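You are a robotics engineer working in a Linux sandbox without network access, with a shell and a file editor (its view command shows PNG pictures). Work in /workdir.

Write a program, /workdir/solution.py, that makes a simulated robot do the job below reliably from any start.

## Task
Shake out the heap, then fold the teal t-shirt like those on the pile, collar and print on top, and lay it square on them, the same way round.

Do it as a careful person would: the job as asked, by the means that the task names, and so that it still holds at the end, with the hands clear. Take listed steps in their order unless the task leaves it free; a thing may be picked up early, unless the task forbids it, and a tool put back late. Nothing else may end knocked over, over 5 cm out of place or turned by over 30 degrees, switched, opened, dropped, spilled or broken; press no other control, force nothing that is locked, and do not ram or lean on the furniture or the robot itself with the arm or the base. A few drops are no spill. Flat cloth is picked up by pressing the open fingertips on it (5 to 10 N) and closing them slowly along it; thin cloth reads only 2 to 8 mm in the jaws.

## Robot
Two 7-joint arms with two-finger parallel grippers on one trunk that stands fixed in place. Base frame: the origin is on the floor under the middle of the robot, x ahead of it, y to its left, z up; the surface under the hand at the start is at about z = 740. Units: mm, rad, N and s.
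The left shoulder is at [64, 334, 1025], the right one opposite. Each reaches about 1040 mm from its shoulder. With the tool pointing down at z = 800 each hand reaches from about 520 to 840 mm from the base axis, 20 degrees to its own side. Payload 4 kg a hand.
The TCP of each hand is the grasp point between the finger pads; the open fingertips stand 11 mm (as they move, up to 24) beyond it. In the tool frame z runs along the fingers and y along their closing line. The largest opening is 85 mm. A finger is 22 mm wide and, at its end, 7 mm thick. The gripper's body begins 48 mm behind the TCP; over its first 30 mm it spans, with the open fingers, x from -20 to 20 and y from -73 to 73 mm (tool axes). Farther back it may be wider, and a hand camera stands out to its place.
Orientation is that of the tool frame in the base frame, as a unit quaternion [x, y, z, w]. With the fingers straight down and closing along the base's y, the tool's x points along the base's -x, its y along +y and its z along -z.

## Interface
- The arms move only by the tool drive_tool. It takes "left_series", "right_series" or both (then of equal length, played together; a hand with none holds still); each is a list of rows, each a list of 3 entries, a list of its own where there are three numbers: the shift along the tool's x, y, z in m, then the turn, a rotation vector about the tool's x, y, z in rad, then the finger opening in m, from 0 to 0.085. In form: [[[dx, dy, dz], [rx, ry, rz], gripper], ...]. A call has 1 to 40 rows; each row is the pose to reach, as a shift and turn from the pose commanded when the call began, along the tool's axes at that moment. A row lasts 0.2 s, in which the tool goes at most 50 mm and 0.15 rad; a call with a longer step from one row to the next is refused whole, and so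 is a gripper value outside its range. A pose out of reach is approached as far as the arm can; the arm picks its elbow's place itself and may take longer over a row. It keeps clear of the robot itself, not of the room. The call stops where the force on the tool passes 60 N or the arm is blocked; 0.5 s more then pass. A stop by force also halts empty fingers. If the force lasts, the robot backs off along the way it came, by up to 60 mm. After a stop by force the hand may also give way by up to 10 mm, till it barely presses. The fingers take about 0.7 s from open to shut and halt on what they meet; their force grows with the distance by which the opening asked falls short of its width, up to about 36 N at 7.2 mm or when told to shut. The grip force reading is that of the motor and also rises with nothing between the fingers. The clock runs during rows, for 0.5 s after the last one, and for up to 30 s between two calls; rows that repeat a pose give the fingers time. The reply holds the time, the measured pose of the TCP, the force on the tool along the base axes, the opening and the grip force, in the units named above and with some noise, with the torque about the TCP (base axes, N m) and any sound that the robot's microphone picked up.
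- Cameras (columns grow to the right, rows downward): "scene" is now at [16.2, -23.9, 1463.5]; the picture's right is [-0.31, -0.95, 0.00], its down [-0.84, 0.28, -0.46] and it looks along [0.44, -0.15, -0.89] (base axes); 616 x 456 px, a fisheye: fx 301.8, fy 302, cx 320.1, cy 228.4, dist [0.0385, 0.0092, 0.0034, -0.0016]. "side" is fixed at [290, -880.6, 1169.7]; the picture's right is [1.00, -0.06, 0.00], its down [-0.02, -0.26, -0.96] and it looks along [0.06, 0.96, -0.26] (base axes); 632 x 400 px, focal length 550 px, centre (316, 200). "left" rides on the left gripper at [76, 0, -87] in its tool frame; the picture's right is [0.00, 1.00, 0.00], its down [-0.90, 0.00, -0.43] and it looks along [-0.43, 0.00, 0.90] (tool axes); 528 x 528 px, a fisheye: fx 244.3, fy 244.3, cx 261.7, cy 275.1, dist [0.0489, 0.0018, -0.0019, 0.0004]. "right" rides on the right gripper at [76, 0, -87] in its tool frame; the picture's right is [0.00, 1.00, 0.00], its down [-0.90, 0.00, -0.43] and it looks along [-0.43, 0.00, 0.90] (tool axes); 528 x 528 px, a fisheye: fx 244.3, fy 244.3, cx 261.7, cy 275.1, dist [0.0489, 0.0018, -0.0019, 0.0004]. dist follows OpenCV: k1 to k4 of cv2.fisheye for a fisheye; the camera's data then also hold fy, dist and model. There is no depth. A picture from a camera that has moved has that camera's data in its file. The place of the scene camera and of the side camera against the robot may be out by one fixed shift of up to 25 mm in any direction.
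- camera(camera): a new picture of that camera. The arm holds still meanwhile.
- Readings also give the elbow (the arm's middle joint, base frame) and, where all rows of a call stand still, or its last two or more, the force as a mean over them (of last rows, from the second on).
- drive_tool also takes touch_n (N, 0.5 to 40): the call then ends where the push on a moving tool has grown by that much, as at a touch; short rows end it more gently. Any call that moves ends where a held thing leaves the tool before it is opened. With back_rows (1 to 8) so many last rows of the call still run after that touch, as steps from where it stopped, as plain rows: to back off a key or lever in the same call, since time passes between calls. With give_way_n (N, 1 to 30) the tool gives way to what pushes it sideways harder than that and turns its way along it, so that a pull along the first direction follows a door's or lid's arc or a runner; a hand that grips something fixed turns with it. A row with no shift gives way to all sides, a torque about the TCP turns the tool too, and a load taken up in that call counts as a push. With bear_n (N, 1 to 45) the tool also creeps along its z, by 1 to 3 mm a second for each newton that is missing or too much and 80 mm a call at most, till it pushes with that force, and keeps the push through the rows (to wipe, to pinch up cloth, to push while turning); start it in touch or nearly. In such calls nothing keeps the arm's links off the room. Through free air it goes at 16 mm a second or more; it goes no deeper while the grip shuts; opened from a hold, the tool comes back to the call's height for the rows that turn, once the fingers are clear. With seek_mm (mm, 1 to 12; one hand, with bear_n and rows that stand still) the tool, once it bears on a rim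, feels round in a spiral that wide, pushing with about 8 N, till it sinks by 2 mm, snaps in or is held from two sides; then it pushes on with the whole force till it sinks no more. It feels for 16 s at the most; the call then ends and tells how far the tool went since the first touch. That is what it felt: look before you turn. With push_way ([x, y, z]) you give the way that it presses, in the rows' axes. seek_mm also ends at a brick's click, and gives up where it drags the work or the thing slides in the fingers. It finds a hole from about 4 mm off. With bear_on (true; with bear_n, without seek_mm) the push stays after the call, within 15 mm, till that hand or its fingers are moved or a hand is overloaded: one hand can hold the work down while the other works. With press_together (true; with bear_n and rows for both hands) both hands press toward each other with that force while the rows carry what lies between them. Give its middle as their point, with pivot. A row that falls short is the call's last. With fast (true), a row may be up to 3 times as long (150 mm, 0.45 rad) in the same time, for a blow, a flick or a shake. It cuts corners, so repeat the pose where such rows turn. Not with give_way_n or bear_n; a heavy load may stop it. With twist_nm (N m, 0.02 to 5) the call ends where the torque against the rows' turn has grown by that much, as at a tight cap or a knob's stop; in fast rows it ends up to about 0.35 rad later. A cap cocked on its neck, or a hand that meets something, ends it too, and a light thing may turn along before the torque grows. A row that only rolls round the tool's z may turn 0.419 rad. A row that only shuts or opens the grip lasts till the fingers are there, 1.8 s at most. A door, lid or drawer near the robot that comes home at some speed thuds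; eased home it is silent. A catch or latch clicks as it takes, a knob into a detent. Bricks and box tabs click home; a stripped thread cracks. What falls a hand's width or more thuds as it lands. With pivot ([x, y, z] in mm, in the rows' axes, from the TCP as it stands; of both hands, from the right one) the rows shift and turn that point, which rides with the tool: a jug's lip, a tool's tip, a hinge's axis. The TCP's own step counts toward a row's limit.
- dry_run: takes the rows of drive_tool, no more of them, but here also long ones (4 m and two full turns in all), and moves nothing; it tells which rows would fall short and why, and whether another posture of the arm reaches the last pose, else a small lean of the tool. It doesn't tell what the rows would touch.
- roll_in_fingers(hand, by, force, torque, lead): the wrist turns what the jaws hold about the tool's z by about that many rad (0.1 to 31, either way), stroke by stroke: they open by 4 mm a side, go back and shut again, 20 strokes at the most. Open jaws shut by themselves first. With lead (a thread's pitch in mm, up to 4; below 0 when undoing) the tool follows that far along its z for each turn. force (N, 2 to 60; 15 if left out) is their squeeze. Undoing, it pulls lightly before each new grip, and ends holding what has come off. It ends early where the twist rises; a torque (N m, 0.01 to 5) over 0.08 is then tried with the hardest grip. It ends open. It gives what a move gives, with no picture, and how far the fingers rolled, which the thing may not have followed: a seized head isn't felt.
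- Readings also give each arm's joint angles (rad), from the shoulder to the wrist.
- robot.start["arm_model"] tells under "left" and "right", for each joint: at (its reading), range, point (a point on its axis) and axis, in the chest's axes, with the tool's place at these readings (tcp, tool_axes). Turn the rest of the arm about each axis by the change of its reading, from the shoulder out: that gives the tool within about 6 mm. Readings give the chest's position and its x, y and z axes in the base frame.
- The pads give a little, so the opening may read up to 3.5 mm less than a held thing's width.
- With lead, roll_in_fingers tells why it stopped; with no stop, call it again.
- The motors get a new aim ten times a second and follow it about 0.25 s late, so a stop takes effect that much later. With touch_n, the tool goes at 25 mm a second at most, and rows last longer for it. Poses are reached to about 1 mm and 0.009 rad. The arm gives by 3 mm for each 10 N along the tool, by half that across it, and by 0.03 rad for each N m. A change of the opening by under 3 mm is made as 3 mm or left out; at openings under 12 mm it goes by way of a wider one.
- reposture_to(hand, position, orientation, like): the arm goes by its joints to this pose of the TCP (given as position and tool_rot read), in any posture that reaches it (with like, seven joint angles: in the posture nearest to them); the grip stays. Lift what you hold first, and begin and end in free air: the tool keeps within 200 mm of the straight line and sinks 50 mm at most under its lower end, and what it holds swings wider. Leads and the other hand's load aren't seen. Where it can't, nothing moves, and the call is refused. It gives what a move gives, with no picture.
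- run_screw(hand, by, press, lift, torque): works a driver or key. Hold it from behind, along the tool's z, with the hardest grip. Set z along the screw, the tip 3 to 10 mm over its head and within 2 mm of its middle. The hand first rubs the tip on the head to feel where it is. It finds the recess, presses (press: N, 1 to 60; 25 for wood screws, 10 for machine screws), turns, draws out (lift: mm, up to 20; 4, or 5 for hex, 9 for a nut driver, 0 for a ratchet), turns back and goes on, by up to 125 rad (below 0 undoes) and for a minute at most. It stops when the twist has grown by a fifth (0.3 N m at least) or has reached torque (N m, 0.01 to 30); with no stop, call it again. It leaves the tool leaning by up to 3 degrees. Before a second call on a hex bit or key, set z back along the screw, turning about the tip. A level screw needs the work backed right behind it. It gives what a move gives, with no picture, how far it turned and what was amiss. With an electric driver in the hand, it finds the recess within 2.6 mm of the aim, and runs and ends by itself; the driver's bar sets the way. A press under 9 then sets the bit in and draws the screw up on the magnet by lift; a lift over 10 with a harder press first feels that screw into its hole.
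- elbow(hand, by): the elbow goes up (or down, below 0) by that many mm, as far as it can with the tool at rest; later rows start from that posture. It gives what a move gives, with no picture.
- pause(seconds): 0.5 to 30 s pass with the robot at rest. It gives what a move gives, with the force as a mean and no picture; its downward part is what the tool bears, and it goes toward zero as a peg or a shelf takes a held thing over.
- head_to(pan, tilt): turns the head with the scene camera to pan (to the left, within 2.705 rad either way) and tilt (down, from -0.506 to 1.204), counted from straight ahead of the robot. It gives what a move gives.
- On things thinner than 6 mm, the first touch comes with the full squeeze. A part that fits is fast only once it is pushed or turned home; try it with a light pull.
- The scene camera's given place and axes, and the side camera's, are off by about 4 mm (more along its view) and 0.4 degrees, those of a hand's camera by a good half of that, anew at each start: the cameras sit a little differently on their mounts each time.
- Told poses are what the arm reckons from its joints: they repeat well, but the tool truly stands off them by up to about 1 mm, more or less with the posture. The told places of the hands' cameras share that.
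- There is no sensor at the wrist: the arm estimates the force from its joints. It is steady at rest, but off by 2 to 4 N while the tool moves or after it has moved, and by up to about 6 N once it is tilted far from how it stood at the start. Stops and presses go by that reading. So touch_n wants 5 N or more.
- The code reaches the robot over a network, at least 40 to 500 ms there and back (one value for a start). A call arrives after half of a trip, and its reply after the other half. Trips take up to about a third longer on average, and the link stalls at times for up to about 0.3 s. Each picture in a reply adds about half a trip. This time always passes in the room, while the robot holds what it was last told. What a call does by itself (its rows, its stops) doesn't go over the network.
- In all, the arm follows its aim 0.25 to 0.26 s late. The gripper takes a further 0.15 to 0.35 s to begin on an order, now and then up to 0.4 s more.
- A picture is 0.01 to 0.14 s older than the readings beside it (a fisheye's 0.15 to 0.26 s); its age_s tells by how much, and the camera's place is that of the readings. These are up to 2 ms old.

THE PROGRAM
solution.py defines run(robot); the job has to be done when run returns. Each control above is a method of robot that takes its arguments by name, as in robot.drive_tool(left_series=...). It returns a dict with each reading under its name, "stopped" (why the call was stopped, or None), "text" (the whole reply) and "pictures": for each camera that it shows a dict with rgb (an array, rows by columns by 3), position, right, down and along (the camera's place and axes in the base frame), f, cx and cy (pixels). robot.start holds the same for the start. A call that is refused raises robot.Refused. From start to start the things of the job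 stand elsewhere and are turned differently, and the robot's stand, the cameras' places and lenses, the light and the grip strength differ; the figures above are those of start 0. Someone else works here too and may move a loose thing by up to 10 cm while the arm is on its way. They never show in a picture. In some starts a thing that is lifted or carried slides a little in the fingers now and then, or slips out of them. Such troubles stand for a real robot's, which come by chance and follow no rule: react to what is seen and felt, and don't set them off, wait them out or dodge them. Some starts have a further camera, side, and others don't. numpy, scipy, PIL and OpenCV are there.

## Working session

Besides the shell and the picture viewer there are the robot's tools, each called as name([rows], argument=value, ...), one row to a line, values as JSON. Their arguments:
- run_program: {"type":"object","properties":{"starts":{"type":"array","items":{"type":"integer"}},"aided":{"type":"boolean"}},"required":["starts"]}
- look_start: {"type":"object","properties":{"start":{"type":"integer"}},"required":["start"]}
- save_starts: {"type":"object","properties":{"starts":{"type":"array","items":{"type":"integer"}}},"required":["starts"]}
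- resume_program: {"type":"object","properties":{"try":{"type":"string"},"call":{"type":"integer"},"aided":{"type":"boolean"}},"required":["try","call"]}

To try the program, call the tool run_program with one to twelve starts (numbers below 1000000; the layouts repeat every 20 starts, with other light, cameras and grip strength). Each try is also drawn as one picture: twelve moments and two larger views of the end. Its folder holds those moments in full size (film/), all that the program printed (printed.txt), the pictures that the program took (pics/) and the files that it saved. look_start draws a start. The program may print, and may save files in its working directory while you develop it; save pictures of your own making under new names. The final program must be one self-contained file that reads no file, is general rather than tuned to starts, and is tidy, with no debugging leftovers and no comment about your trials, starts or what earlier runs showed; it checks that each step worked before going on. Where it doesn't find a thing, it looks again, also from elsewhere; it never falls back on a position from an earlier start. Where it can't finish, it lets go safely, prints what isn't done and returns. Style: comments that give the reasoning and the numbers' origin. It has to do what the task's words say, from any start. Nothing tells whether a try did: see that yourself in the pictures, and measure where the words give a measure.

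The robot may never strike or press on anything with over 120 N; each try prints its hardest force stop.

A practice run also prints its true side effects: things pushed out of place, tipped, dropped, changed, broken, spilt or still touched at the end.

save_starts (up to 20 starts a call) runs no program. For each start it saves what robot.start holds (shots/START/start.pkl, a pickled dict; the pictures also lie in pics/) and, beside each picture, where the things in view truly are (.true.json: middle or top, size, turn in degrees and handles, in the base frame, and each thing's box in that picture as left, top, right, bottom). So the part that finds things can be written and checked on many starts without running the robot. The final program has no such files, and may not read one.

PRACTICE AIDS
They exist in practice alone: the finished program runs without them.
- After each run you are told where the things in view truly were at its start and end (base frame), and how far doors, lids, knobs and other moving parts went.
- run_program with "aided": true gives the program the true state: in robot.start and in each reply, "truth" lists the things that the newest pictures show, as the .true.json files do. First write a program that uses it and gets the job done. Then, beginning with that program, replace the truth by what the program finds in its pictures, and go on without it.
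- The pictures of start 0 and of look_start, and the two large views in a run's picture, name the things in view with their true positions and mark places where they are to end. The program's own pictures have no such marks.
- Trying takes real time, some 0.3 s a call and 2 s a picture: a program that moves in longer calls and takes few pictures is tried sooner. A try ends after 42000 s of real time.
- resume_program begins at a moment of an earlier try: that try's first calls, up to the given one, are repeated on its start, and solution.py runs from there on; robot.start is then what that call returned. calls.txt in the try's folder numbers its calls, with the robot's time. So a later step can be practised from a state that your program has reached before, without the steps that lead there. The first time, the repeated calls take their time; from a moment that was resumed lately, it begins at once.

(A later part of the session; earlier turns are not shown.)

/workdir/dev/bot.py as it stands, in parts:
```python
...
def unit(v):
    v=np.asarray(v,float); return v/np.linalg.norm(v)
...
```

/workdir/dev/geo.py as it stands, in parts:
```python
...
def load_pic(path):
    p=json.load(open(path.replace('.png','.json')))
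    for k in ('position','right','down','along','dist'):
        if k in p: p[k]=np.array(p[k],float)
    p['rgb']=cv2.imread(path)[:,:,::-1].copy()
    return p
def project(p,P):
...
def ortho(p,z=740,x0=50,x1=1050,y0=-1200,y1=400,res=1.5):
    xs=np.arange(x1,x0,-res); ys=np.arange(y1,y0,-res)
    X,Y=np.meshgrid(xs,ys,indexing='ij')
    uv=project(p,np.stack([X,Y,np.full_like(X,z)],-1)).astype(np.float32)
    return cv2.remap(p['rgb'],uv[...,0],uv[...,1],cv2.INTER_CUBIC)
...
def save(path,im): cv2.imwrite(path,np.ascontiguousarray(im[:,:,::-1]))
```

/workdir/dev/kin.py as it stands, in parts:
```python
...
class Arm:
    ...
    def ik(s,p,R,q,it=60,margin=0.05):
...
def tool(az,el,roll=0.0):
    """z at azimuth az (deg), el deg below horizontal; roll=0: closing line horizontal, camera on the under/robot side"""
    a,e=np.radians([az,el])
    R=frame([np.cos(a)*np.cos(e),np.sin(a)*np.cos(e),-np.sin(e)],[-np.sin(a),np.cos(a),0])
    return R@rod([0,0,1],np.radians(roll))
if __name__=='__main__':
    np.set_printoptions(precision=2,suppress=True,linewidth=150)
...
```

View /workdir/view/a.png

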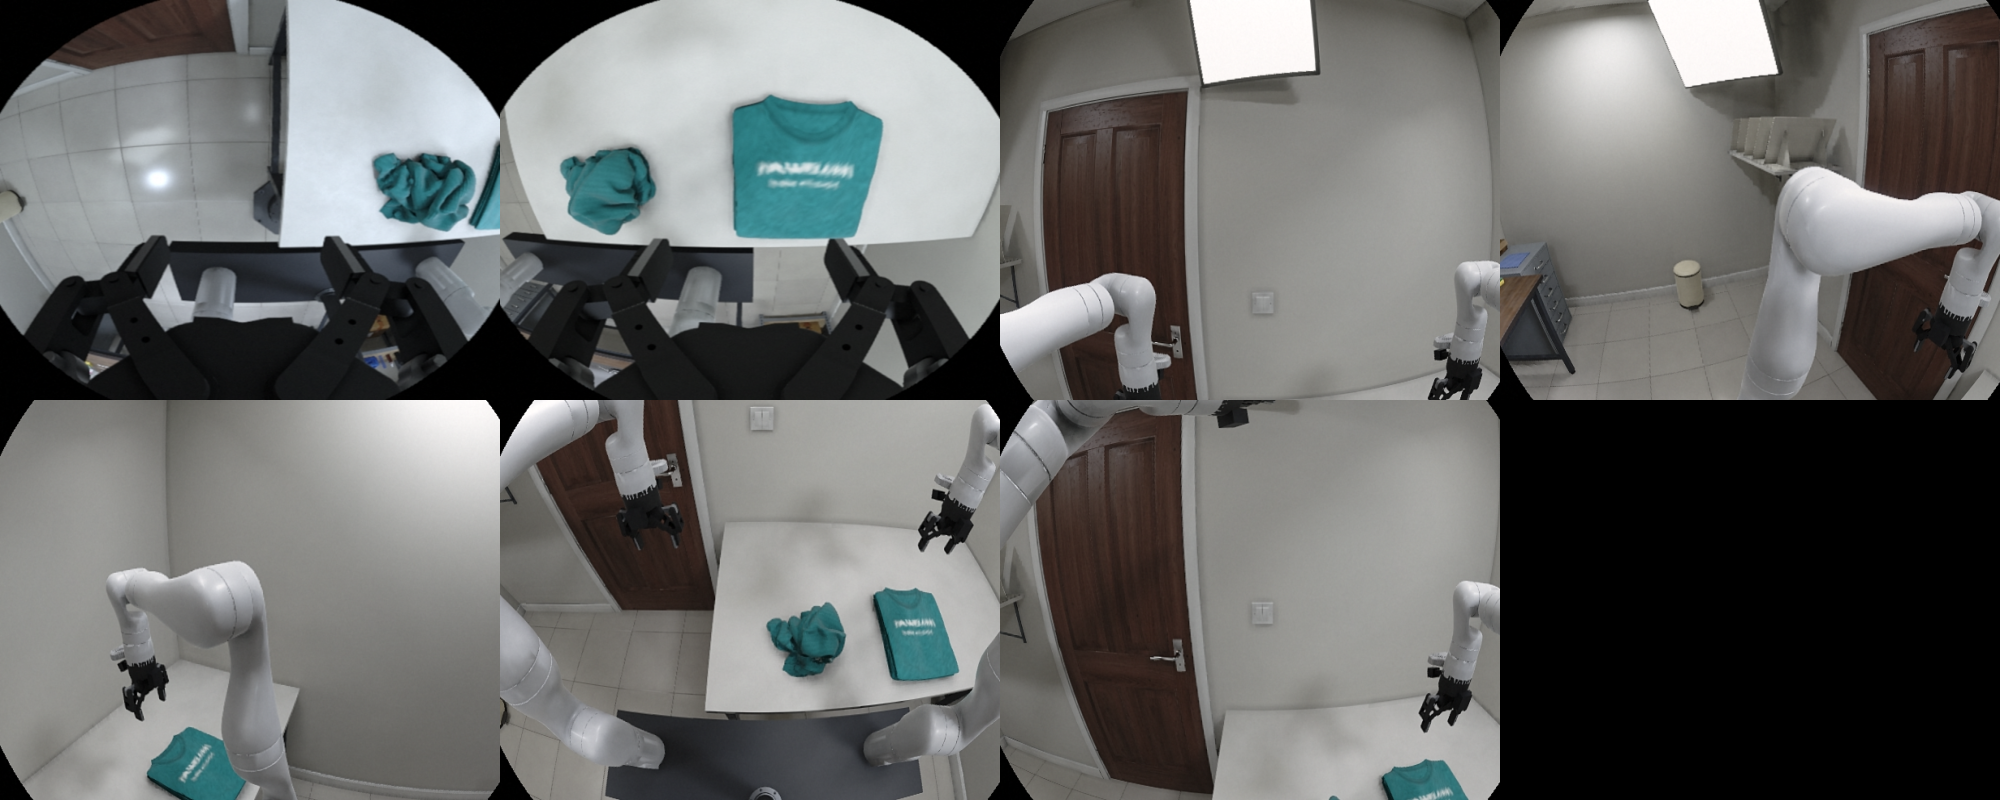

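```bash
cd /workdir/dev; python3 -c "
from geo import *
C=np.array([[487.0, -149.0, 744.0], [383.0, -176.0, 742.0], [474.0, -32.0, 752.0], [462.0, -217.0, 741.0],[284.0, -126.0, 745.0]])
out=[]
for f in ('../runs/002_start0/pics/002_left.png','../runs/003_start1/pics/005_left.png','../runs/003_start1/pics/006_right.png','../shots/1/pics/000_left.png'):
    p=load_pic(f); kw=dict(x0=230,x1=560,y0=-300,y1=30,res=0.7)
    im=ortho(p,745,**kw)
    for c,n in zip(C,['H1','H2','S1','S2','N']):
        q=(int((30-c[1])/0.7),int((560-c[0])/0.7)); cv2.circle(im,q,4,(255,0,0),1); cv2.putText(im,n,q,0,0.5,(255,255,0),1)
    out.append(im)
save('../view/a.png',np.hstack(out))
"
```

```text
(no output)
```

View /workdir/view/a.png

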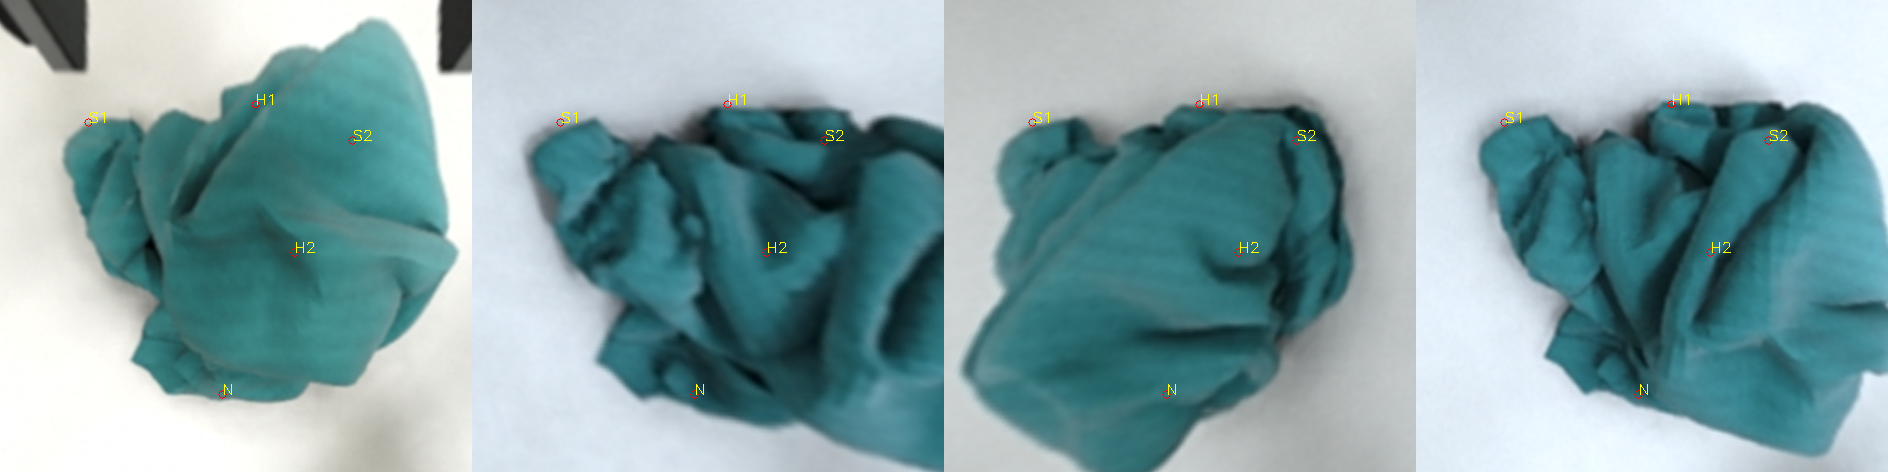

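run_program(starts=[0,1,2,3], aided=true)

```text
start 0: the program ran to its end; ended at 39 s after 12 calls; force stops 0; side effects: fair tee is still touched; picture: runs/004_start0/film.png
truly, at the start (base frame, mm): teal t-shirt middle [393.0, -157.0, 784.0], its own corners (two of the hem, then the upper outer ends) [[487.0, -149.0, 744.0], [383.0, -176.0, 742.0], [474.0, -32.0, 752.0], [462.0, -217.0, 741.0]], the middle of its top edge [284.0, -126.0, 745.0], 12% lying open; folded teal t-shirt middle [406.0, -610.0, 769.0], turned -89.0 degrees; folded teal t-shirt middle [420.0, -606.0, 749.0], turned -90.0 degrees
truly, at the end (base frame, mm): teal t-shirt middle [508.0, -33.0, 1339.0], its own corners (two of the hem, then the upper outer ends) [[565.0, -30.0, 984.0], [448.0, -56.0, 1211.0], [488.0, -10.0, 1736.0], [439.0, -60.0, 1066.0]], the middle of its top edge [537.0, 67.0, 1396.0], 7% lying open; folded teal t-shirt middle [406.0, -610.0, 769.0], turned -89.0 degrees; folded teal t-shirt middle [420.0, -606.0, 749.0], turned -90.0 degrees
32.0, 752.0], [462.0, -217.0, 741.0]], 'lies_open': 0.12, 'neck': [284.0, -126.0, 745.0]}
#2 [    13s real, clock 18.7] rep stop=None | l [450.3, 150.2, 1099.9] F[0.5, -0.7, -0.1] o85.2 | r [400.2, -449.9, 1100.6] F[1.8, 0.1, 0.1] o85.2
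    truth {'top_z': 884.0, 'own_corners': [[487.0, -149.0, 744.0], [383.0, -176.0, 742.0], [474.0, -32.0, 752.0], [462.0, -217.0, 741.0]], 'lies_open': 0.12, 'neck': [284.0, -126.0, 745.0]}
#3 [    14s real, clock 20.2] head stop=None | l [450.3, 150.2, 1099.9] F[0.5, -0.7, -0.1] o85.2 | r [400.2, -449.8, 1100.5] F[1.9, -0.1, 0.2] o85.2
    truth {'top_z': 884.0, 'own_corners': [[487.0, -149.0, 744.0], [383.0, -176.0, 742.0], [474.0, -32.0, 752.0], [462.0, -217.0, 741.0]], 'lies_open': 0.12, 'neck': [284.0, -126.0, 745.0]}
variant 0 [463.12384195 -48.78419453] -122.94323746616737
#4 [    16s real, clock 24.1] go stop=None | l [462.9, -49.3, 899.5] F[0.3, 0.6, 1.2] o39.6 | r [400.1, -449.8, 1100.6] F[1.8, -0.3, 0.5] o85.2
    truth {'top_z': 884.0, 'own_corners': [[487.0, -149.0, 744.0], [383.0, -176.0, 742.0], [474.0, -32.0, 752.0], [462.0, -217.0, 741.0]], 'lies_open': 0.12, 'neck': [284.0, -126.0, 745.0]}
#6 [    27s real, clock 26.4] go stop=None | l [464.0, -49.9, 765.8] F[0.5, -1.2, 6.8] o40.0 | r [400.1, -449.9, 1100.6] F[1.9, 0.2, 0.1] o85.2
    truth {'top_z': 884.0, 'own_corners': [[487.0, -149.0, 744.0], [383.0, -176.0, 742.0], [474.0, -31.0, 753.0], [462.0, -217.0, 741.0]], 'lies_open': 0.12, 'neck': [284.0, -126.0, 745.0]}
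#7 [   117s real, clock 33.1] close stop=None | l [463.5, -49.4, 767.6] F[-1.5, 0.6, 6.1] o3.6 | r [400.1, -449.8, 1100.6] F[1.8, 0.2, 0.1] o85.2
    truth {'top_z': 884.0, 'own_corners': [[487.0, -149.0, 744.0], [383.0, -176.0, 742.0], [474.0, -30.0, 757.0], [462.0, -217.0, 741.0]], 'lies_open': 0.12, 'neck': [284.0, -126.0, 745.0]}
#9 [   170s real, clock 37.8] lift stop=None | l [479.6, 0.5, 1750.1] F[0.9, -5.9, -0.4] o3.6 | r [400.2, -449.9, 1100.5] F[1.5, -1.6, 0.4] o85.2
    truth {'top_z': 1769.0, 'own_corners': [[558.0, -26.0, 984.0], [444.0, -12.0, 1211.0], [488.0, -10.0, 1736.0], [432.0, -10.0, 1066.0]], 'lies_open': 0.07, 'neck': [561.0, 71.0, 1400.0]}
#13 [   182s real, clock 37.8] end stop=None | l [479.6, 0.5, 1750.1] F[0.9, -5.9, -0.4] o3.6 | r [400.2, -449.9, 1100.5] F[1.5, -1.6, 0.4] o85.2
    truth {'top_z': 1769.0, 'own_corners': [[558.0, -26.0, 984.0], [444.0, -12.0, 1211.0], [488.0, -10.0, 1736.0], [432.0, -10.0, 1066.0]], 'lies_open': 0.07, 'neck': [561.0, 71.0, 1400.0]}

start 1: the program ran to its end; ended at 38 s after 12 calls; force stops 0; side effects: fair tee is still touched; picture: runs/004_start1/film.png
truly, at the start (base frame, mm): teal t-shirt middle [393.0, -157.0, 784.0], its own corners (two of the hem, then the upper outer ends) [[487.0, -149.0, 744.0], [383.0, -176.0, 742.0], [474.0, -32.0, 752.0], [462.0, -217.0, 741.0]], the middle of its top edge [284.0, -126.0, 745.0], 12% lying open; folded teal t-shirt middle [416.0, -560.0, 769.0], turned -91.0 degrees; folded teal t-shirt middle [430.0, -559.0, 749.0], turned -92.0 degrees
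truly, at the end (base frame, mm): teal t-shirt middle [500.0, -43.0, 1342.0], its own corners (two of the hem, then the upper outer ends) [[561.0, -41.0, 993.0], [451.0, -68.0, 1221.0], [484.0, -14.0, 1733.0], [414.0, -78.0, 1067.0]], the middle of its top edge [539.0, 46.0, 1388.0], 7% lying open; folded teal t-shirt middle [416.0, -560.0, 769.0], turned -91.0 degrees; folded teal t-shirt middle [430.0, -559.0, 749.0], turned -92.0 degrees
[462.0, -217.0, 741.0]], 'lies_open': 0.12, 'neck': [284.0, -126.0, 745.0]}
#2 [    13s real, clock 18.4] rep stop=None | l [450.2, 149.6, 1100.1] F[-0.2, -0.2, -1.0] o85.1 | r [400.6, -450.1, 1100.0] F[1.0, -1.7, -0.5] o85.1
    truth {'top_z': 884.0, 'own_corners': [[487.0, -149.0, 744.0], [383.0, -176.0, 742.0], [474.0, -32.0, 752.0], [462.0, -217.0, 741.0]], 'lies_open': 0.12, 'neck': [284.0, -126.0, 745.0]}
#3 [    14s real, clock 19.9] head stop=None | l [450.2, 149.6, 1100.1] F[-0.5, -0.3, -1.0] o85.1 | r [400.6, -450.2, 1099.9] F[1.0, -1.7, -0.5] o85.1
    truth {'top_z': 884.0, 'own_corners': [[487.0, -149.0, 744.0], [383.0, -176.0, 742.0], [474.0, -32.0, 752.0], [462.0, -217.0, 741.0]], 'lies_open': 0.12, 'neck': [284.0, -126.0, 745.0]}
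variant 1 [463.12384195 -48.78419453] -122.94323746616737
#4 [    17s real, clock 23.9] go stop=None | l [463.7, -48.7, 899.5] F[-0.7, -1.3, -0.9] o40.5 | r [400.6, -450.1, 1100.0] F[0.8, -1.2, -0.7] o85.1
    truth {'top_z': 884.0, 'own_corners': [[487.0, -149.0, 744.0], [383.0, -176.0, 742.0], [474.0, -32.0, 752.0], [462.0, -217.0, 741.0]], 'lies_open': 0.12, 'neck': [284.0, -126.0, 745.0]}
#6 [    24s real, clock 25.5] go stop=None | l [463.0, -48.9, 766.2] F[0.0, -0.5, 1.3] o40.5 | r [400.6, -450.2, 1100.0] F[1.0, -1.0, -0.6] o85.1
    truth {'top_z': 884.0, 'own_corners': [[487.0, -149.0, 744.0], [383.0, -176.0, 742.0], [473.0, -31.0, 753.0], [462.0, -217.0, 741.0]], 'lies_open': 0.12, 'neck': [284.0, -126.0, 745.0]}
#7 [   127s real, clock 32.6] bear stop=None | l [463.3, -49.6, 766.9] F[-3.3, 0.9, 7.1] o4.0 | r [400.5, -450.1, 1100.0] F[0.8, -0.9, -0.5] o85.1
    truth {'top_z': 884.0, 'own_corners': [[487.0, -149.0, 744.0], [383.0, -176.0, 742.0], [475.0, -33.0, 758.0], [462.0, -217.0, 741.0]], 'lies_open': 0.12, 'neck': [284.0, -126.0, 745.0]}
#9 [   182s real, clock 37.3] lift stop=None | l [476.1, -5.2, 1745.9] F[-3.3, -3.5, 1.5] o3.6 | r [400.1, -450.2, 1099.7] F[1.0, -1.4, 0.5] o85.1
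    truth {'top_z': 1770.0, 'own_corners': [[561.0, -36.0, 994.0], [449.0, -18.0, 1219.0], [484.0, -14.0, 1733.0], [414.0, -12.0, 1066.0]], 'lies_open': 0.07, 'neck': [568.0, 47.0, 1393.0]}
#13 [   192s real, clock 37.3] end stop=None | l [476.1, -5.2, 1745.9] F[-3.3, -3.5, 1.5] o3.6 | r [400.1, -450.2, 1099.7] F[1.0, -1.4, 0.5] o85.1
    truth {'top_z': 1770.0, 'own_corners': [[561.0, -36.0, 994.0], [449.0, -18.0, 1219.0], [484.0, -14.0, 1733.0], [414.0, -12.0, 1066.0]], 'lies_open': 0.07, 'neck': [568.0, 47.0, 1393.0]}

start 2: the program ran to its end; ended at 33 s after 12 calls; force stops 0; side effects: fair tee is still touched; picture: runs/004_start2/film.png
truly, at the start (base frame, mm): teal t-shirt middle [393.0, -157.0, 784.0], its own corners (two of the hem, then the upper outer ends) [[487.0, -149.0, 744.0], [383.0, -176.0, 742.0], [474.0, -32.0, 752.0], [462.0, -217.0, 741.0]], the middle of its top edge [284.0, -126.0, 745.0], 12% lying open; folded teal t-shirt middle [414.0, -598.0, 769.0], turned -90.0 degrees; folded teal t-shirt middle [428.0, -595.0, 749.0], turned -91.0 degrees
truly, at the end (base frame, mm): teal t-shirt middle [401.0, -154.0, 803.0], its own corners (two of the hem, then the upper outer ends) [[488.0, -150.0, 743.0], [382.0, -175.0, 742.0], [459.0, -39.0, 957.0], [462.0, -217.0, 741.0]], the middle of its top edge [284.0, -123.0, 744.0], 12% lying open; folded teal t-shirt middle [414.0, -598.0, 769.0], turned -90.0 degrees; folded teal t-shirt middle [428.0, -595.0, 749.0], turned -91.0 degrees
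52.0], [462.0, -217.0, 741.0]], 'lies_open': 0.12, 'neck': [284.0, -126.0, 745.0]}
#2 [    13s real, clock 18.8] rep stop=None | l [450.0, 150.0, 1099.8] F[0.6, -0.3, 0.4] o85.0 | r [400.5, -449.5, 1099.6] F[-0.5, 0.7, -2.6] o85.0
    truth {'top_z': 884.0, 'own_corners': [[487.0, -149.0, 744.0], [383.0, -176.0, 742.0], [474.0, -32.0, 752.0], [462.0, -217.0, 741.0]], 'lies_open': 0.12, 'neck': [284.0, -126.0, 745.0]}
#3 [    14s real, clock 20.3] head stop=None | l [450.0, 150.0, 1099.8] F[0.6, -0.4, 0.3] o85.0 | r [400.5, -449.5, 1099.6] F[-0.4, 0.7, -2.6] o85.0
    truth {'top_z': 884.0, 'own_corners': [[487.0, -149.0, 744.0], [383.0, -176.0, 742.0], [474.0, -32.0, 752.0], [462.0, -217.0, 741.0]], 'lies_open': 0.12, 'neck': [284.0, -126.0, 745.0]}
variant 2 [463.12384195 -48.78419453] -212.94323746616737
#4 [    18s real, clock 24.7] go stop=None | l [463.0, -48.9, 900.2] F[1.9, 0.0, -0.8] o39.9 | r [400.5, -449.4, 1099.6] F[0.3, 0.8, -3.2] o85.0
    truth {'top_z': 884.0, 'own_corners': [[487.0, -149.0, 744.0], [383.0, -176.0, 742.0], [474.0, -32.0, 752.0], [462.0, -217.0, 741.0]], 'lies_open': 0.12, 'neck': [284.0, -126.0, 745.0]}
#6 [    29s real, clock 26.6] go stop=None | l [464.1, -50.4, 766.5] F[-0.4, -0.8, 8.1] o40.2 | r [400.4, -449.5, 1099.7] F[0.7, 0.3, -2.7] o85.0
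    truth {'top_z': 883.0, 'own_corners': [[487.0, -149.0, 744.0], [383.0, -176.0, 742.0], [475.0, -32.0, 743.0], [462.0, -217.0, 741.0]], 'lies_open': 0.12, 'neck': [284.0, -126.0, 745.0]}
#7 [    69s real, clock 29.2] close stop=None | l [464.2, -50.7, 767.7] F[0.1, -0.7, 7.4] o2.8 | r [400.5, -449.5, 1099.6] F[0.7, 0.2, -2.8] o85.0
    truth {'top_z': 882.0, 'own_corners': [[488.0, -150.0, 743.0], [382.0, -175.0, 742.0], [466.0, -50.0, 743.0], [462.0, -217.0, 741.0]], 'lies_open': 0.12, 'neck': [284.0, -125.0, 745.0]}
#9 [   120s real, clock 32.7] lift stop=None | l [459.5, -37.5, 981.5] F[1.0, 0.1, -0.8] o2.8 | r [400.1, -450.5, 1100.1] F[0.3, -0.6, -1.1] o85.0
    truth {'top_z': 975.0, 'own_corners': [[488.0, -150.0, 743.0], [382.0, -175.0, 742.0], [459.0, -39.0, 957.0], [462.0, -217.0, 741.0]], 'lies_open': 0.12, 'neck': [284.0, -123.0, 744.0]}
#13 [   129s real, clock 32.7] end stop=None | l [459.5, -37.5, 981.5] F[1.0, 0.1, -0.8] o2.8 | r [400.1, -450.5, 1100.1] F[0.3, -0.6, -1.1] o85.0
    truth {'top_z': 975.0, 'own_corners': [[488.0, -150.0, 743.0], [382.0, -175.0, 742.0], [459.0, -39.0, 957.0], [462.0, -217.0, 741.0]], 'lies_open': 0.12, 'neck': [284.0, -123.0, 744.0]}

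start 3: the program ran to its end; ended at 37 s after 12 calls; force stops 0; side effects: fair tee is still touched; picture: runs/004_start3/film.png
truly, at the start (base frame, mm): teal t-shirt middle [377.0, -112.0, 784.0], its own corners (two of the hem, then the upper outer ends) [[283.0, -120.0, 744.0], [387.0, -94.0, 742.0], [297.0, -238.0, 752.0], [308.0, -53.0, 741.0]], the middle of its top edge [486.0, -144.0, 745.0], 12% lying open; folded teal t-shirt middle [421.0, -587.0, 769.0], turned -96.0 degrees; folded teal t-shirt middle [435.0, -593.0, 749.0], turned -98.0 degrees
truly, at the end (base frame, mm): teal t-shirt middle [504.0, -17.0, 1337.0], its own corners (two of the hem, then the upper outer ends) [[486.0, 34.0, 979.0], [544.0, 9.0, 1211.0], [493.0, -14.0, 1773.0], [554.0, 38.0, 1069.0]], the middle of its top edge [536.0, -102.0, 1406.0], 6% lying open; folded teal t-shirt middle [421.0, -587.0, 769.0], turned -96.0 degrees; folded teal t-shirt middle [435.0, -593.0, 749.0], turned -98.0 degrees
297.0, -238.0, 752.0], [308.0, -53.0, 741.0]], 'lies_open': 0.12, 'neck': [486.0, -144.0, 745.0]}
#2 [    13s real, clock 18.2] rep stop=None | l [449.8, 150.1, 1099.6] F[-0.2, 0.5, 0.4] o85.1 | r [400.0, -449.9, 1100.3] F[1.9, 1.8, 1.1] o85.1
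    truth {'top_z': 884.0, 'own_corners': [[283.0, -120.0, 744.0], [387.0, -94.0, 742.0], [297.0, -238.0, 752.0], [308.0, -53.0, 741.0]], 'lies_open': 0.12, 'neck': [486.0, -144.0, 745.0]}
#3 [    14s real, clock 19.7] head stop=None | l [449.8, 150.1, 1099.6] F[-0.2, 0.5, 0.4] o85.1 | r [400.0, -449.9, 1100.2] F[1.9, 1.8, 1.1] o85.1
    truth {'top_z': 884.0, 'own_corners': [[283.0, -120.0, 744.0], [387.0, -94.0, 742.0], [297.0, -238.0, 752.0], [308.0, -53.0, 741.0]], 'lies_open': 0.12, 'neck': [486.0, -144.0, 745.0]}
variant 3 [ 307.72016273 -221.1157437 ] -122.41230661835121
#4 [    17s real, clock 23.6] go stop=None | l [307.4, -221.3, 899.6] F[-1.8, 0.3, 1.4] o60.3 | r [400.0, -449.8, 1100.2] F[2.6, 1.4, 1.3] o85.1
    truth {'top_z': 884.0, 'own_corners': [[283.0, -120.0, 744.0], [387.0, -94.0, 742.0], [297.0, -238.0, 752.0], [308.0, -53.0, 741.0]], 'lies_open': 0.12, 'neck': [486.0, -144.0, 745.0]}
#6 [    27s real, clock 25.6] go stop=None | l [308.7, -223.0, 762.7] F[-0.4, -0.2, 7.6] o61.0 | r [400.0, -449.8, 1100.2] F[2.2, 1.6, 1.4] o85.1
    truth {'top_z': 884.0, 'own_corners': [[283.0, -120.0, 744.0], [387.0, -94.0, 742.0], [298.0, -242.0, 754.0], [308.0, -53.0, 741.0]], 'lies_open': 0.12, 'neck': [486.0, -144.0, 745.0]}
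#7 [   123s real, clock 32.0] close stop=None | l [308.6, -222.3, 768.3] F[-1.1, 1.3, 9.6] o3.3 | r [399.9, -449.8, 1100.2] F[2.1, 1.6, 1.4] o85.1
    truth {'top_z': 884.0, 'own_corners': [[283.0, -120.0, 744.0], [387.0, -94.0, 742.0], [295.0, -236.0, 747.0], [308.0, -53.0, 741.0]], 'lies_open': 0.11, 'neck': [486.0, -144.0, 745.0]}
#9 [   177s real, clock 36.6] lift stop=None | l [480.0, 0.2, 1750.3] F[0.0, -1.5, -5.6] o3.3 | r [400.1, -449.9, 1100.2] F[2.3, 0.7, 2.0] o85.1
    truth {'top_z': 1773.0, 'own_corners': [[555.0, 54.0, 982.0], [569.0, -12.0, 1213.0], [494.0, -14.0, 1773.0], [602.0, 3.0, 1073.0]], 'lies_open': 0.06, 'neck': [481.0, -91.0, 1405.0]}
#13 [   185s real, clock 36.6] end stop=None | l [480.0, 0.2, 1750.3] F[0.0, -1.5, -5.6] o3.3 | r [400.1, -449.9, 1100.2] F[2.3, 0.7, 2.0] o85.1
    truth {'top_z': 1773.0, 'own_corners': [[555.0, 54.0, 982.0], [569.0, -12.0, 1213.0], [494.0, -14.0, 1773.0], [602.0, 3.0, 1073.0]], 'lies_open': 0.06, 'neck': [481.0, -91.0, 1405.0]}
```

```bash
cd /workdir; cat /tmp/load.txt | awk '{printf $1" "}'; ls -l --time-style=full-iso runs/004_start*/printed.txt runs/004_start*/solution.py runs/004_start*/film.png; cd dev; python3 -c "
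from geo import *
import glob
rows=[]
for s in (0,1,3):
    fs=sorted(glob.glob(f'../runs/004_start{s}/pics/*.png'))[4:]
    rows.append(np.hstack([cv2.resize(load_pic(f)['rgb'],(480,420),interpolation=cv2.INTER_AREA) for f in fs[1:5]]))
save('../view/a.png',np.vstack(rows))
"
```

```text
0.04 0.20 0.17 0.14 0.12 0.10 0.08 0.07 0.06 0.05 0.04 0.03 0.03 0.02 0.02 0.02 0.01 0.01 0.01 0.01 0.01 0.00 0.00 0.00 0.00 0.00 -rw-r--r-- 1 agent agent 1004243 1970-01-01 00:00:00.000000000 +0000 runs/004_start0/film.png
-rw-r--r-- 1 agent agent    2745 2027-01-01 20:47:46.373718880 +0000 runs/004_start0/printed.txt
-rw-r--r-- 1 agent agent    1572 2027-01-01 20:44:43.508999881 +0000 runs/004_start0/solution.py
-rw-r--r-- 1 agent agent  984160 1970-01-01 00:00:00.000000000 +0000 runs/004_start1/film.png
-rw-r--r-- 1 agent agent    2763 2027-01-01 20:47:57.201719398 +0000 runs/004_start1/printed.txt
-rw-r--r-- 1 agent agent    1572 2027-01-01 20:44:44.296592805 +0000 runs/004_start1/solution.py
-rw-r--r-- 1 agent agent  941954 1970-01-01 00:00:00.000000000 +0000 runs/004_start2/film.png
-rw-r--r-- 1 agent agent    2753 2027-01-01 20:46:54.113716382 +0000 runs/004_start2/printed.txt
-rw-r--r-- 1 agent agent    1572 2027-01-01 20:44:44.118428419 +0000 runs/004_start2/solution.py
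-rw-r--r-- 1 agent agent  963980 1970-01-01 00:00:00.000000000 +0000 runs/004_start3/film.png
-rw-r--r-- 1 agent agent    2738 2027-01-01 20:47:49.313719020 +0000 runs/004_start3/printed.txt
-rw-r--r-- 1 agent agent    1572 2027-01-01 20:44:43.883408889 +0000 runs/004_start3/solution.py
```

View /workdir/view/a.png

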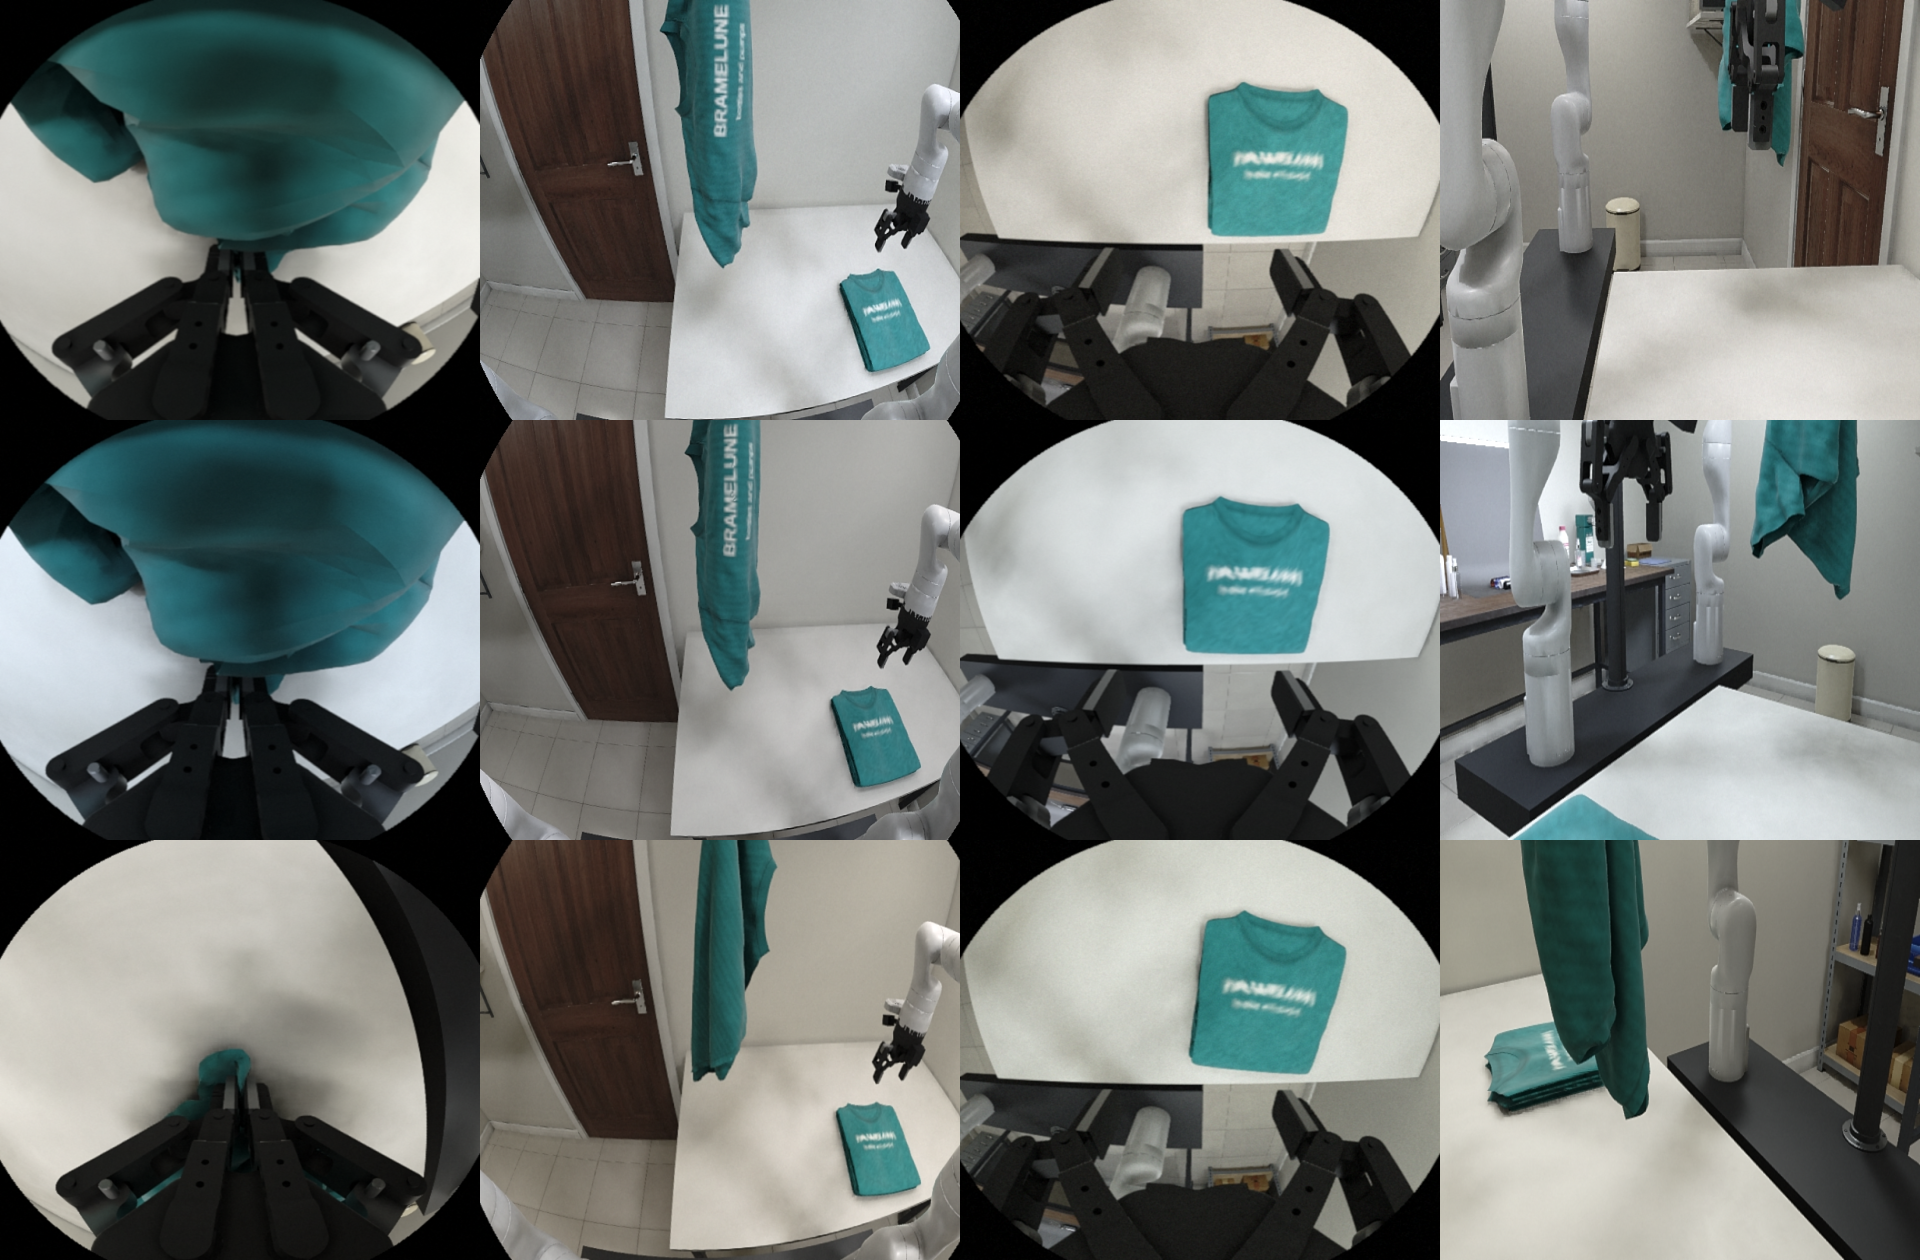

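```bash
cd /workdir/dev; cat > bot2.py <<'EOF'
import numpy as np, time, json, pickle
from scipy.spatial.transform import Rotation as Rot
from kin import Arm, tool, natural, ext, SH, unit
H=('left','right')
def Rof(s): return tool(s[3],s[4],180+s[5])
def wrap(a): return (a+180)%360-180
class Bot:
    """state per hand: [x,y,z,az,el,roll,grip]"""
    def __init__(s,robot,state=None):
        s.r=robot; s.last=robot.start; s.t0=time.time(); s.n=0; s.f=open('log.txt','w'); s.pics=[]; s.truth=None
        s.arm={h:Arm(robot.start,h) for h in H} if 'arm_model' in robot.start else None
        s.st={}; s.cmd={}
        s.note_truth(s.last)
        if state is not None:
            s.st={h:np.array(state[h],float) for h in H}; s.cmd={h:(s.st[h][:3].copy(),Rof(s.st[h])) for h in H}
    def note_truth(s,r):
        for t in r.get('truth',[]) or []:
            if t['name']=='teal t-shirt': s.truth=t
    def say(s,*a): print(*a,file=s.f,flush=True)
    def meas(s,h): return np.array(s.last[h+'_position'],float),Rot.from_quat(s.last[h+'_tool_rot']).as_matrix()
    def log(s,what):
        L=s.last; s.n+=1; s.note_truth(L)
        s.say(f"#{s.n} [{time.time()-s.t0:5.0f}s, {L['clock']:.1f}] {what}",*[f"| {h[0]} {L[h+'_position']} F{L[h+'_ft_force']} o{L[h+'_opening']}" for h in H],('STOP '+str(L.get('stopped'))) if L.get('stopped') else '')
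        s.say('   q',L['left_joint angles'],L['right_joint angles'])
        s.say('   st',json.dumps({h:np.round(v,3).tolist() for h,v in s.st.items()}))
        if s.truth: s.say('   T',s.truth['own_corners'],s.truth['neck'],s.truth['lies_open'],s.truth['top_z'])
    def pose(s,h,p,cam=None,roll=None,g=None,el=None,az=None):
        a,e=natural(h,p); a=a if az is None else az; e=e if el is None else el
        if cam is not None: roll=wrap(a-cam)
        if roll is None: roll=s.st[h][5]
        return np.array([*p,a,e,roll,s.st[h][6] if g is None else g],float)
    def rep(s,h,st,q=(0,0.3,0,1.3,0,1.5,0)):
        st=np.array(st,float); R=Rof(st)
        q,e,_=s.arm[h].ik(st[:3],R,q)
        s.last=s.r.reposture_to(hand=h,position=st[:3].tolist(),orientation=Rot.from_matrix(R).as_quat().tolist(),like=q.tolist())
        s.st[h]=st; s.cmd[h]=(st[:3].copy(),R); s.log('rep')
    def play(s,paths,what='',**kw):
        n=len(next(iter(paths.values()))); i=0
        while i<n:
            rows={h:[] for h in paths}; j=i
            while j<n and j-i<40:
                new={}
                for h,P in paths.items():
                    p0,R0=s.cmd[h]; new[h]=[(R0.T@(P[j][:3]-p0)/1000).tolist(),Rot.from_matrix(R0.T@Rof(P[j])).as_rotvec().tolist(),float(np.clip(P[j][6],0,85))/1000]
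                if j>i and max(np.linalg.norm(r[1]) for r in new.values())>2.7: break
                for h in paths: rows[h].append(new[h])
                j+=1
            s.last=s.r.drive_tool(**{h+'_series':r for h,r in rows.items()},**kw); short=False
            for h,P in paths.items():
                s.st[h]=np.array(P[j-1],float); s.cmd[h]=(s.st[h][:3].copy(),Rof(s.st[h])); mp,mR=s.meas(h)
                if s.last.get('stopped') or kw.get('bear_n') or np.linalg.norm(mp-s.cmd[h][0])>15:
                    k=min(range(i,j),key=lambda k:np.linalg.norm(P[k][:3]-mp))
                    s.st[h]=np.array(P[k],float); s.st[h][:3]=mp; s.cmd[h]=(mp,mR); short=True
            s.log(what+(' SHORT '+s.last['text'][:300].split('clock')[0].replace('\n',' ') if short else '')+f' ({j-i} rows)')
            i=j
            if s.last.get('stopped'): break
        return s.last
    def path(s,way,step=45,astep=0.13,hold=0):
        out={h:[] for h in way}; cur={h:s.st[h] for h in way}
        for i in range(len(next(iter(way.values())))):
            n=1
            for h in way:
                a,b=cur[h],way[h][i]; ts=np.linspace(0,1,9); Rs=[Rof(a+(b-a)*t) for t in ts]
                ang=8*max(np.linalg.norm(Rot.from_matrix(Rs[k].T@Rs[k+1]).as_rotvec()) for k in range(8))
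                n=max(n,int(np.ceil(np.linalg.norm(b[:3]-a[:3])/step)),int(np.ceil(ang/astep)))
            for h in way:
                a,b=cur[h],way[h][i]
                for k in range(1,n+1):
                    r=a+(b-a)*k/n; r[6]=b[6]; out[h].append(r)
                cur[h]=b
        for h in way: out[h]+=[out[h][-1]]*hold
        return out
    def go(s,left=None,right=None,step=45,astep=0.13,hold=0,what='go',**kw):
        way={h:(w if isinstance(w,list) else [w]) for h,w in(('left',left),('right',right)) if w is not None}
        if step>50: kw['fast']=True; astep=max(astep,0.3)
        return s.play(s.path(way,step,astep,hold),what,**kw)
    def mod(s,h,**k):
        r=s.st[h].copy()
        for n,v in k.items():
            if n=='d': r[:3]+=v
            elif n=='p': r[:3]=v
            else: r[['x','y','z','az','el','roll','g'].index(n)]=v
        return r
    def pic(s,c,tag=''):
        r=s.r.camera(camera=c); s.n+=1; s.note_truth(r); p=r['pictures'][c]
        s.say(f'#{s.n} pic {c} {tag}'); s.pics.append((s.n,c,tag,p,s.truth,{h:s.st[h].copy() for h in s.st}))
        pickle.dump(s.pics[-1],open(f'p{s.n:03d}_{c}_{tag}.pkl','wb'))
        return p
    def head(s,pan,tilt):
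        s.last=s.r.head_to(pan=pan,tilt=tilt); s.log('head')
    def pause(s,t):
        s.last=s.r.pause(seconds=t); s.log('pause')
    def pinch(s,hands,nrows=1,dz=0.0,what='close'):
        """hands hover over their places with their opening set"""
        s.go(**{h:s.mod(h,z=740+ext(s.st[h][6])+dz) for h in hands},what='down')
        P={}
        for h in hands:
            g=s.st[h][6]; P[h]=[s.mod(h,g=x,z=740+ext(x)+dz) for x in np.linspace(g,0,nrows+1)[1:]]
        s.play(P,what)
def variant(robot):
    T=[t for t in robot.start['truth'] if t['name'].startswith('folded')][0]['centre'][:2]
    ref=[(406,-610),(416,-560),(414,-598),(421,-587),(435,-561),(406,-501),(408,-532),(395,-496),(432,-518),(430,-562),(420,-571),(439,-627),(419,-476),(420,-507),(441,-590),(403,-558),(428,-560),(412,-510),(410,-636),(420,-560)]
    return int(np.argmin([np.hypot(T[0]-a,T[1]-b) for a,b in ref]))
EOF
cat > ../solution.py <<'EOF'
import sys; sys.path.insert(0,'/workdir/dev')
from bot2 import *
def ang(u): return np.degrees(np.arctan2(u[1],u[0]))
def run(robot):
    b=Bot(robot); V=variant(robot); b.say('variant',V)
    b.rep('left',[450,150,1100,-25,90,0,85]); b.rep('right',[400,-450,1100,-20,90,0,85])
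    b.head(-0.05,0.68)
    C=lambda i: np.array(b.truth['own_corners'][i],float)
    def hover(h,P,u,g=40,z=880):
        st=b.pose(h,[*P,z],cam=ang(u),g=g)
        if abs(st[5])>90: st[5]=wrap(st[5]+180)
        return st
    S=C(2)[:2]; u=unit(S-np.array(b.truth['centre'][:2]))
    b.go(left=hover('left',S-u*15,u))
    nr=1+V%2
    b.pinch(['left'],nr,dz=1)
    L=lambda p,**k: b.pose('left',p,**k); Rr=lambda p,**k: b.pose('right',p,**k)
    b.go(left=[b.mod('left',z=900),L([420,-100,1300],roll=0),L([380,-220,1600],roll=0)],step=90,what='lift')
    b.pic('scene','hang1')
    b.go(left=[L([400,-190,1480],roll=0),L([560,60,1200],roll=0),L([740,340,1050],roll=0)],step=70,what='lay1')
    b.pic('scene','lay1')
    u=np.array([-0.55,-0.83])
    b.go(right=hover('right',C(0)[:2]-u*15,u,z=900),step=90); b.pic('right','tip1')
    b.pinch(['right'],nr)
    # diagonal
    b.go(left=[b.mod('left',z=1100),L([520,280,1330],roll=90)],right=[b.mod('right',z=860),Rr([520,-380,1330],roll=-90)],step=70,hold=2,what='diag')
    b.pic('scene','diag660')
    b.go(left=b.mod('left',y=320),right=b.mod('right',y=-420),hold=2,what='stretch'); b.pic('scene','diag740')
    b.go(left=[L([380,320,1300]),L([400,320,1200]),L([800,320,950])],right=[Rr([380,-420,1300]),Rr([400,-420,1200]),Rr([800,-420,950])],step=70,what='lay2')
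    b.pic('scene','lay2')
    b.go(right=Rr([800,-330,820]),what='lower H'); b.go(right=b.mod('right',g=50),what='open')
    b.go(right=[b.mod('right',z=950),hover('right',C(3)[:2]+[15,0],[-1,0],z=900)],step=90); b.pic('right','tip2'); b.pic('scene','tip2')
    b.go(right=hover('right',C(3)[:2]+[15,0],[-1,0],z=800))
    b.pinch(['right'],nr)
    b.go(left=[b.mod('left',z=1050),L([520,240,1380],roll=90)],right=[b.mod('right',z=860),Rr([520,-360,1380],roll=-90)],step=70,hold=2,what='sleeves')
    b.pic('scene','ss600')
    w=[640,660,680][V%3]
    b.go(left=b.mod('left',y=-60+w/2),right=b.mod('right',y=-60-w/2),hold=2,what='stretch'); b.pic('scene','ss')
    P={h:[b.mod(h,d=[dx,0,0]) for dx in (60,60,-60,-60,60,60,-60,-60,0,0,0,0)] for h in H}
    b.play(P,'shake',fast=True); b.pic('scene','shaken')
    yl,yr=-60+w/2,-60-w/2
    if (V//2)%2==0: pts=[(800,1380),(900,1300),(880,1200),(600,900),(340,800),(330,770)]
    else: pts=[(300,1380),(250,1300),(270,1200),(560,900),(800,810),(815,775)]
    b.go(left=[L([x,yl,z]) for x,z in pts],right=[Rr([x,yr,z]) for x,z in pts],step=70,what='lay3')
    b.pic('scene','lay3')
    b.go(left=b.mod('left',g=50),right=b.mod('right',g=50),what='open')
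    b.go(left=[b.mod('left',d=[0,20,60]),L([450,330,1150],roll=0,g=85)],right=[b.mod('right',d=[0,-20,60]),Rr([450,-450,1150],roll=0,g=85)],step=90,what='away')
    b.pause(2); b.pic('scene','flat'); b.pause(2)
    b.go(left=L([560,-50,1180],cam=0),what='look'); b.pic('left','flat'); b.pause(2)
EOF
cat > mont.py <<'EOF'
import sys,glob,pickle,numpy as np,cv2,re
from geo import *
def runs(r): return sorted(glob.glob(f'/workdir/runs/{r}_start*'),key=lambda d:int(re.findall(r'start(\d+)',d)[0]))
def get(d,tag):
    f=sorted(glob.glob(f'{d}/p*_{tag}.pkl')); return [pickle.load(open(x,'rb')) for x in f]
def tile(ims,cols):
    h=max(i.shape[0] for i in ims); w=max(i.shape[1] for i in ims)
    ims=[np.pad(i,((0,h-i.shape[0]),(0,w-i.shape[1]),(0,0))) for i in ims]
    ims+=[ims[0]*0]*(-len(ims)%cols)
    return np.vstack([np.hstack(ims[i:i+cols]) for i in range(0,len(ims),cols)])
def label(im,t):
    im=np.ascontiguousarray(im); cv2.putText(im,t,(3,16),0,0.55,(255,0,0),2); return im
def marks(im,p,T):
    if T:
        for c,n in zip(T['own_corners']+[T['neck']],['H0','H1','S2','S3','N']):
            q=tuple(int(v) for v in project(p,np.array(c))); cv2.circle(im,q,2,(255,0,0),-1); cv2.putText(im,n,(q[0]+3,q[1]),0,0.35,(255,255,0),1)
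    return im
if __name__=='__main__':
    r=sys.argv[1]; tags=sys.argv[2].split(','); cols=int(sys.argv[3]); sc=float(sys.argv[4]); sel=sys.argv[5].split(',') if len(sys.argv)>5 else None
    ims=[]
    for d in runs(r):
        n=re.findall(r'start(\d+)',d)[0]
        if sel and n not in sel: continue
        for t in tags:
            for g in get(d,t)[:1] or [None]:
                if g is None: ims.append(np.zeros((10,10,3),np.uint8)); continue
                im=marks(g[3]['rgb'].copy(),g[3],g[4])
                if g[1]=='scene': im=im[:,100:560]
                ims.append(label(cv2.resize(im,None,fx=sc,fy=sc,interpolation=cv2.INTER_AREA),n+' '+t))
    save('/workdir/view/a.png',tile(ims,cols))
EOF
```

```text
(no output)
```

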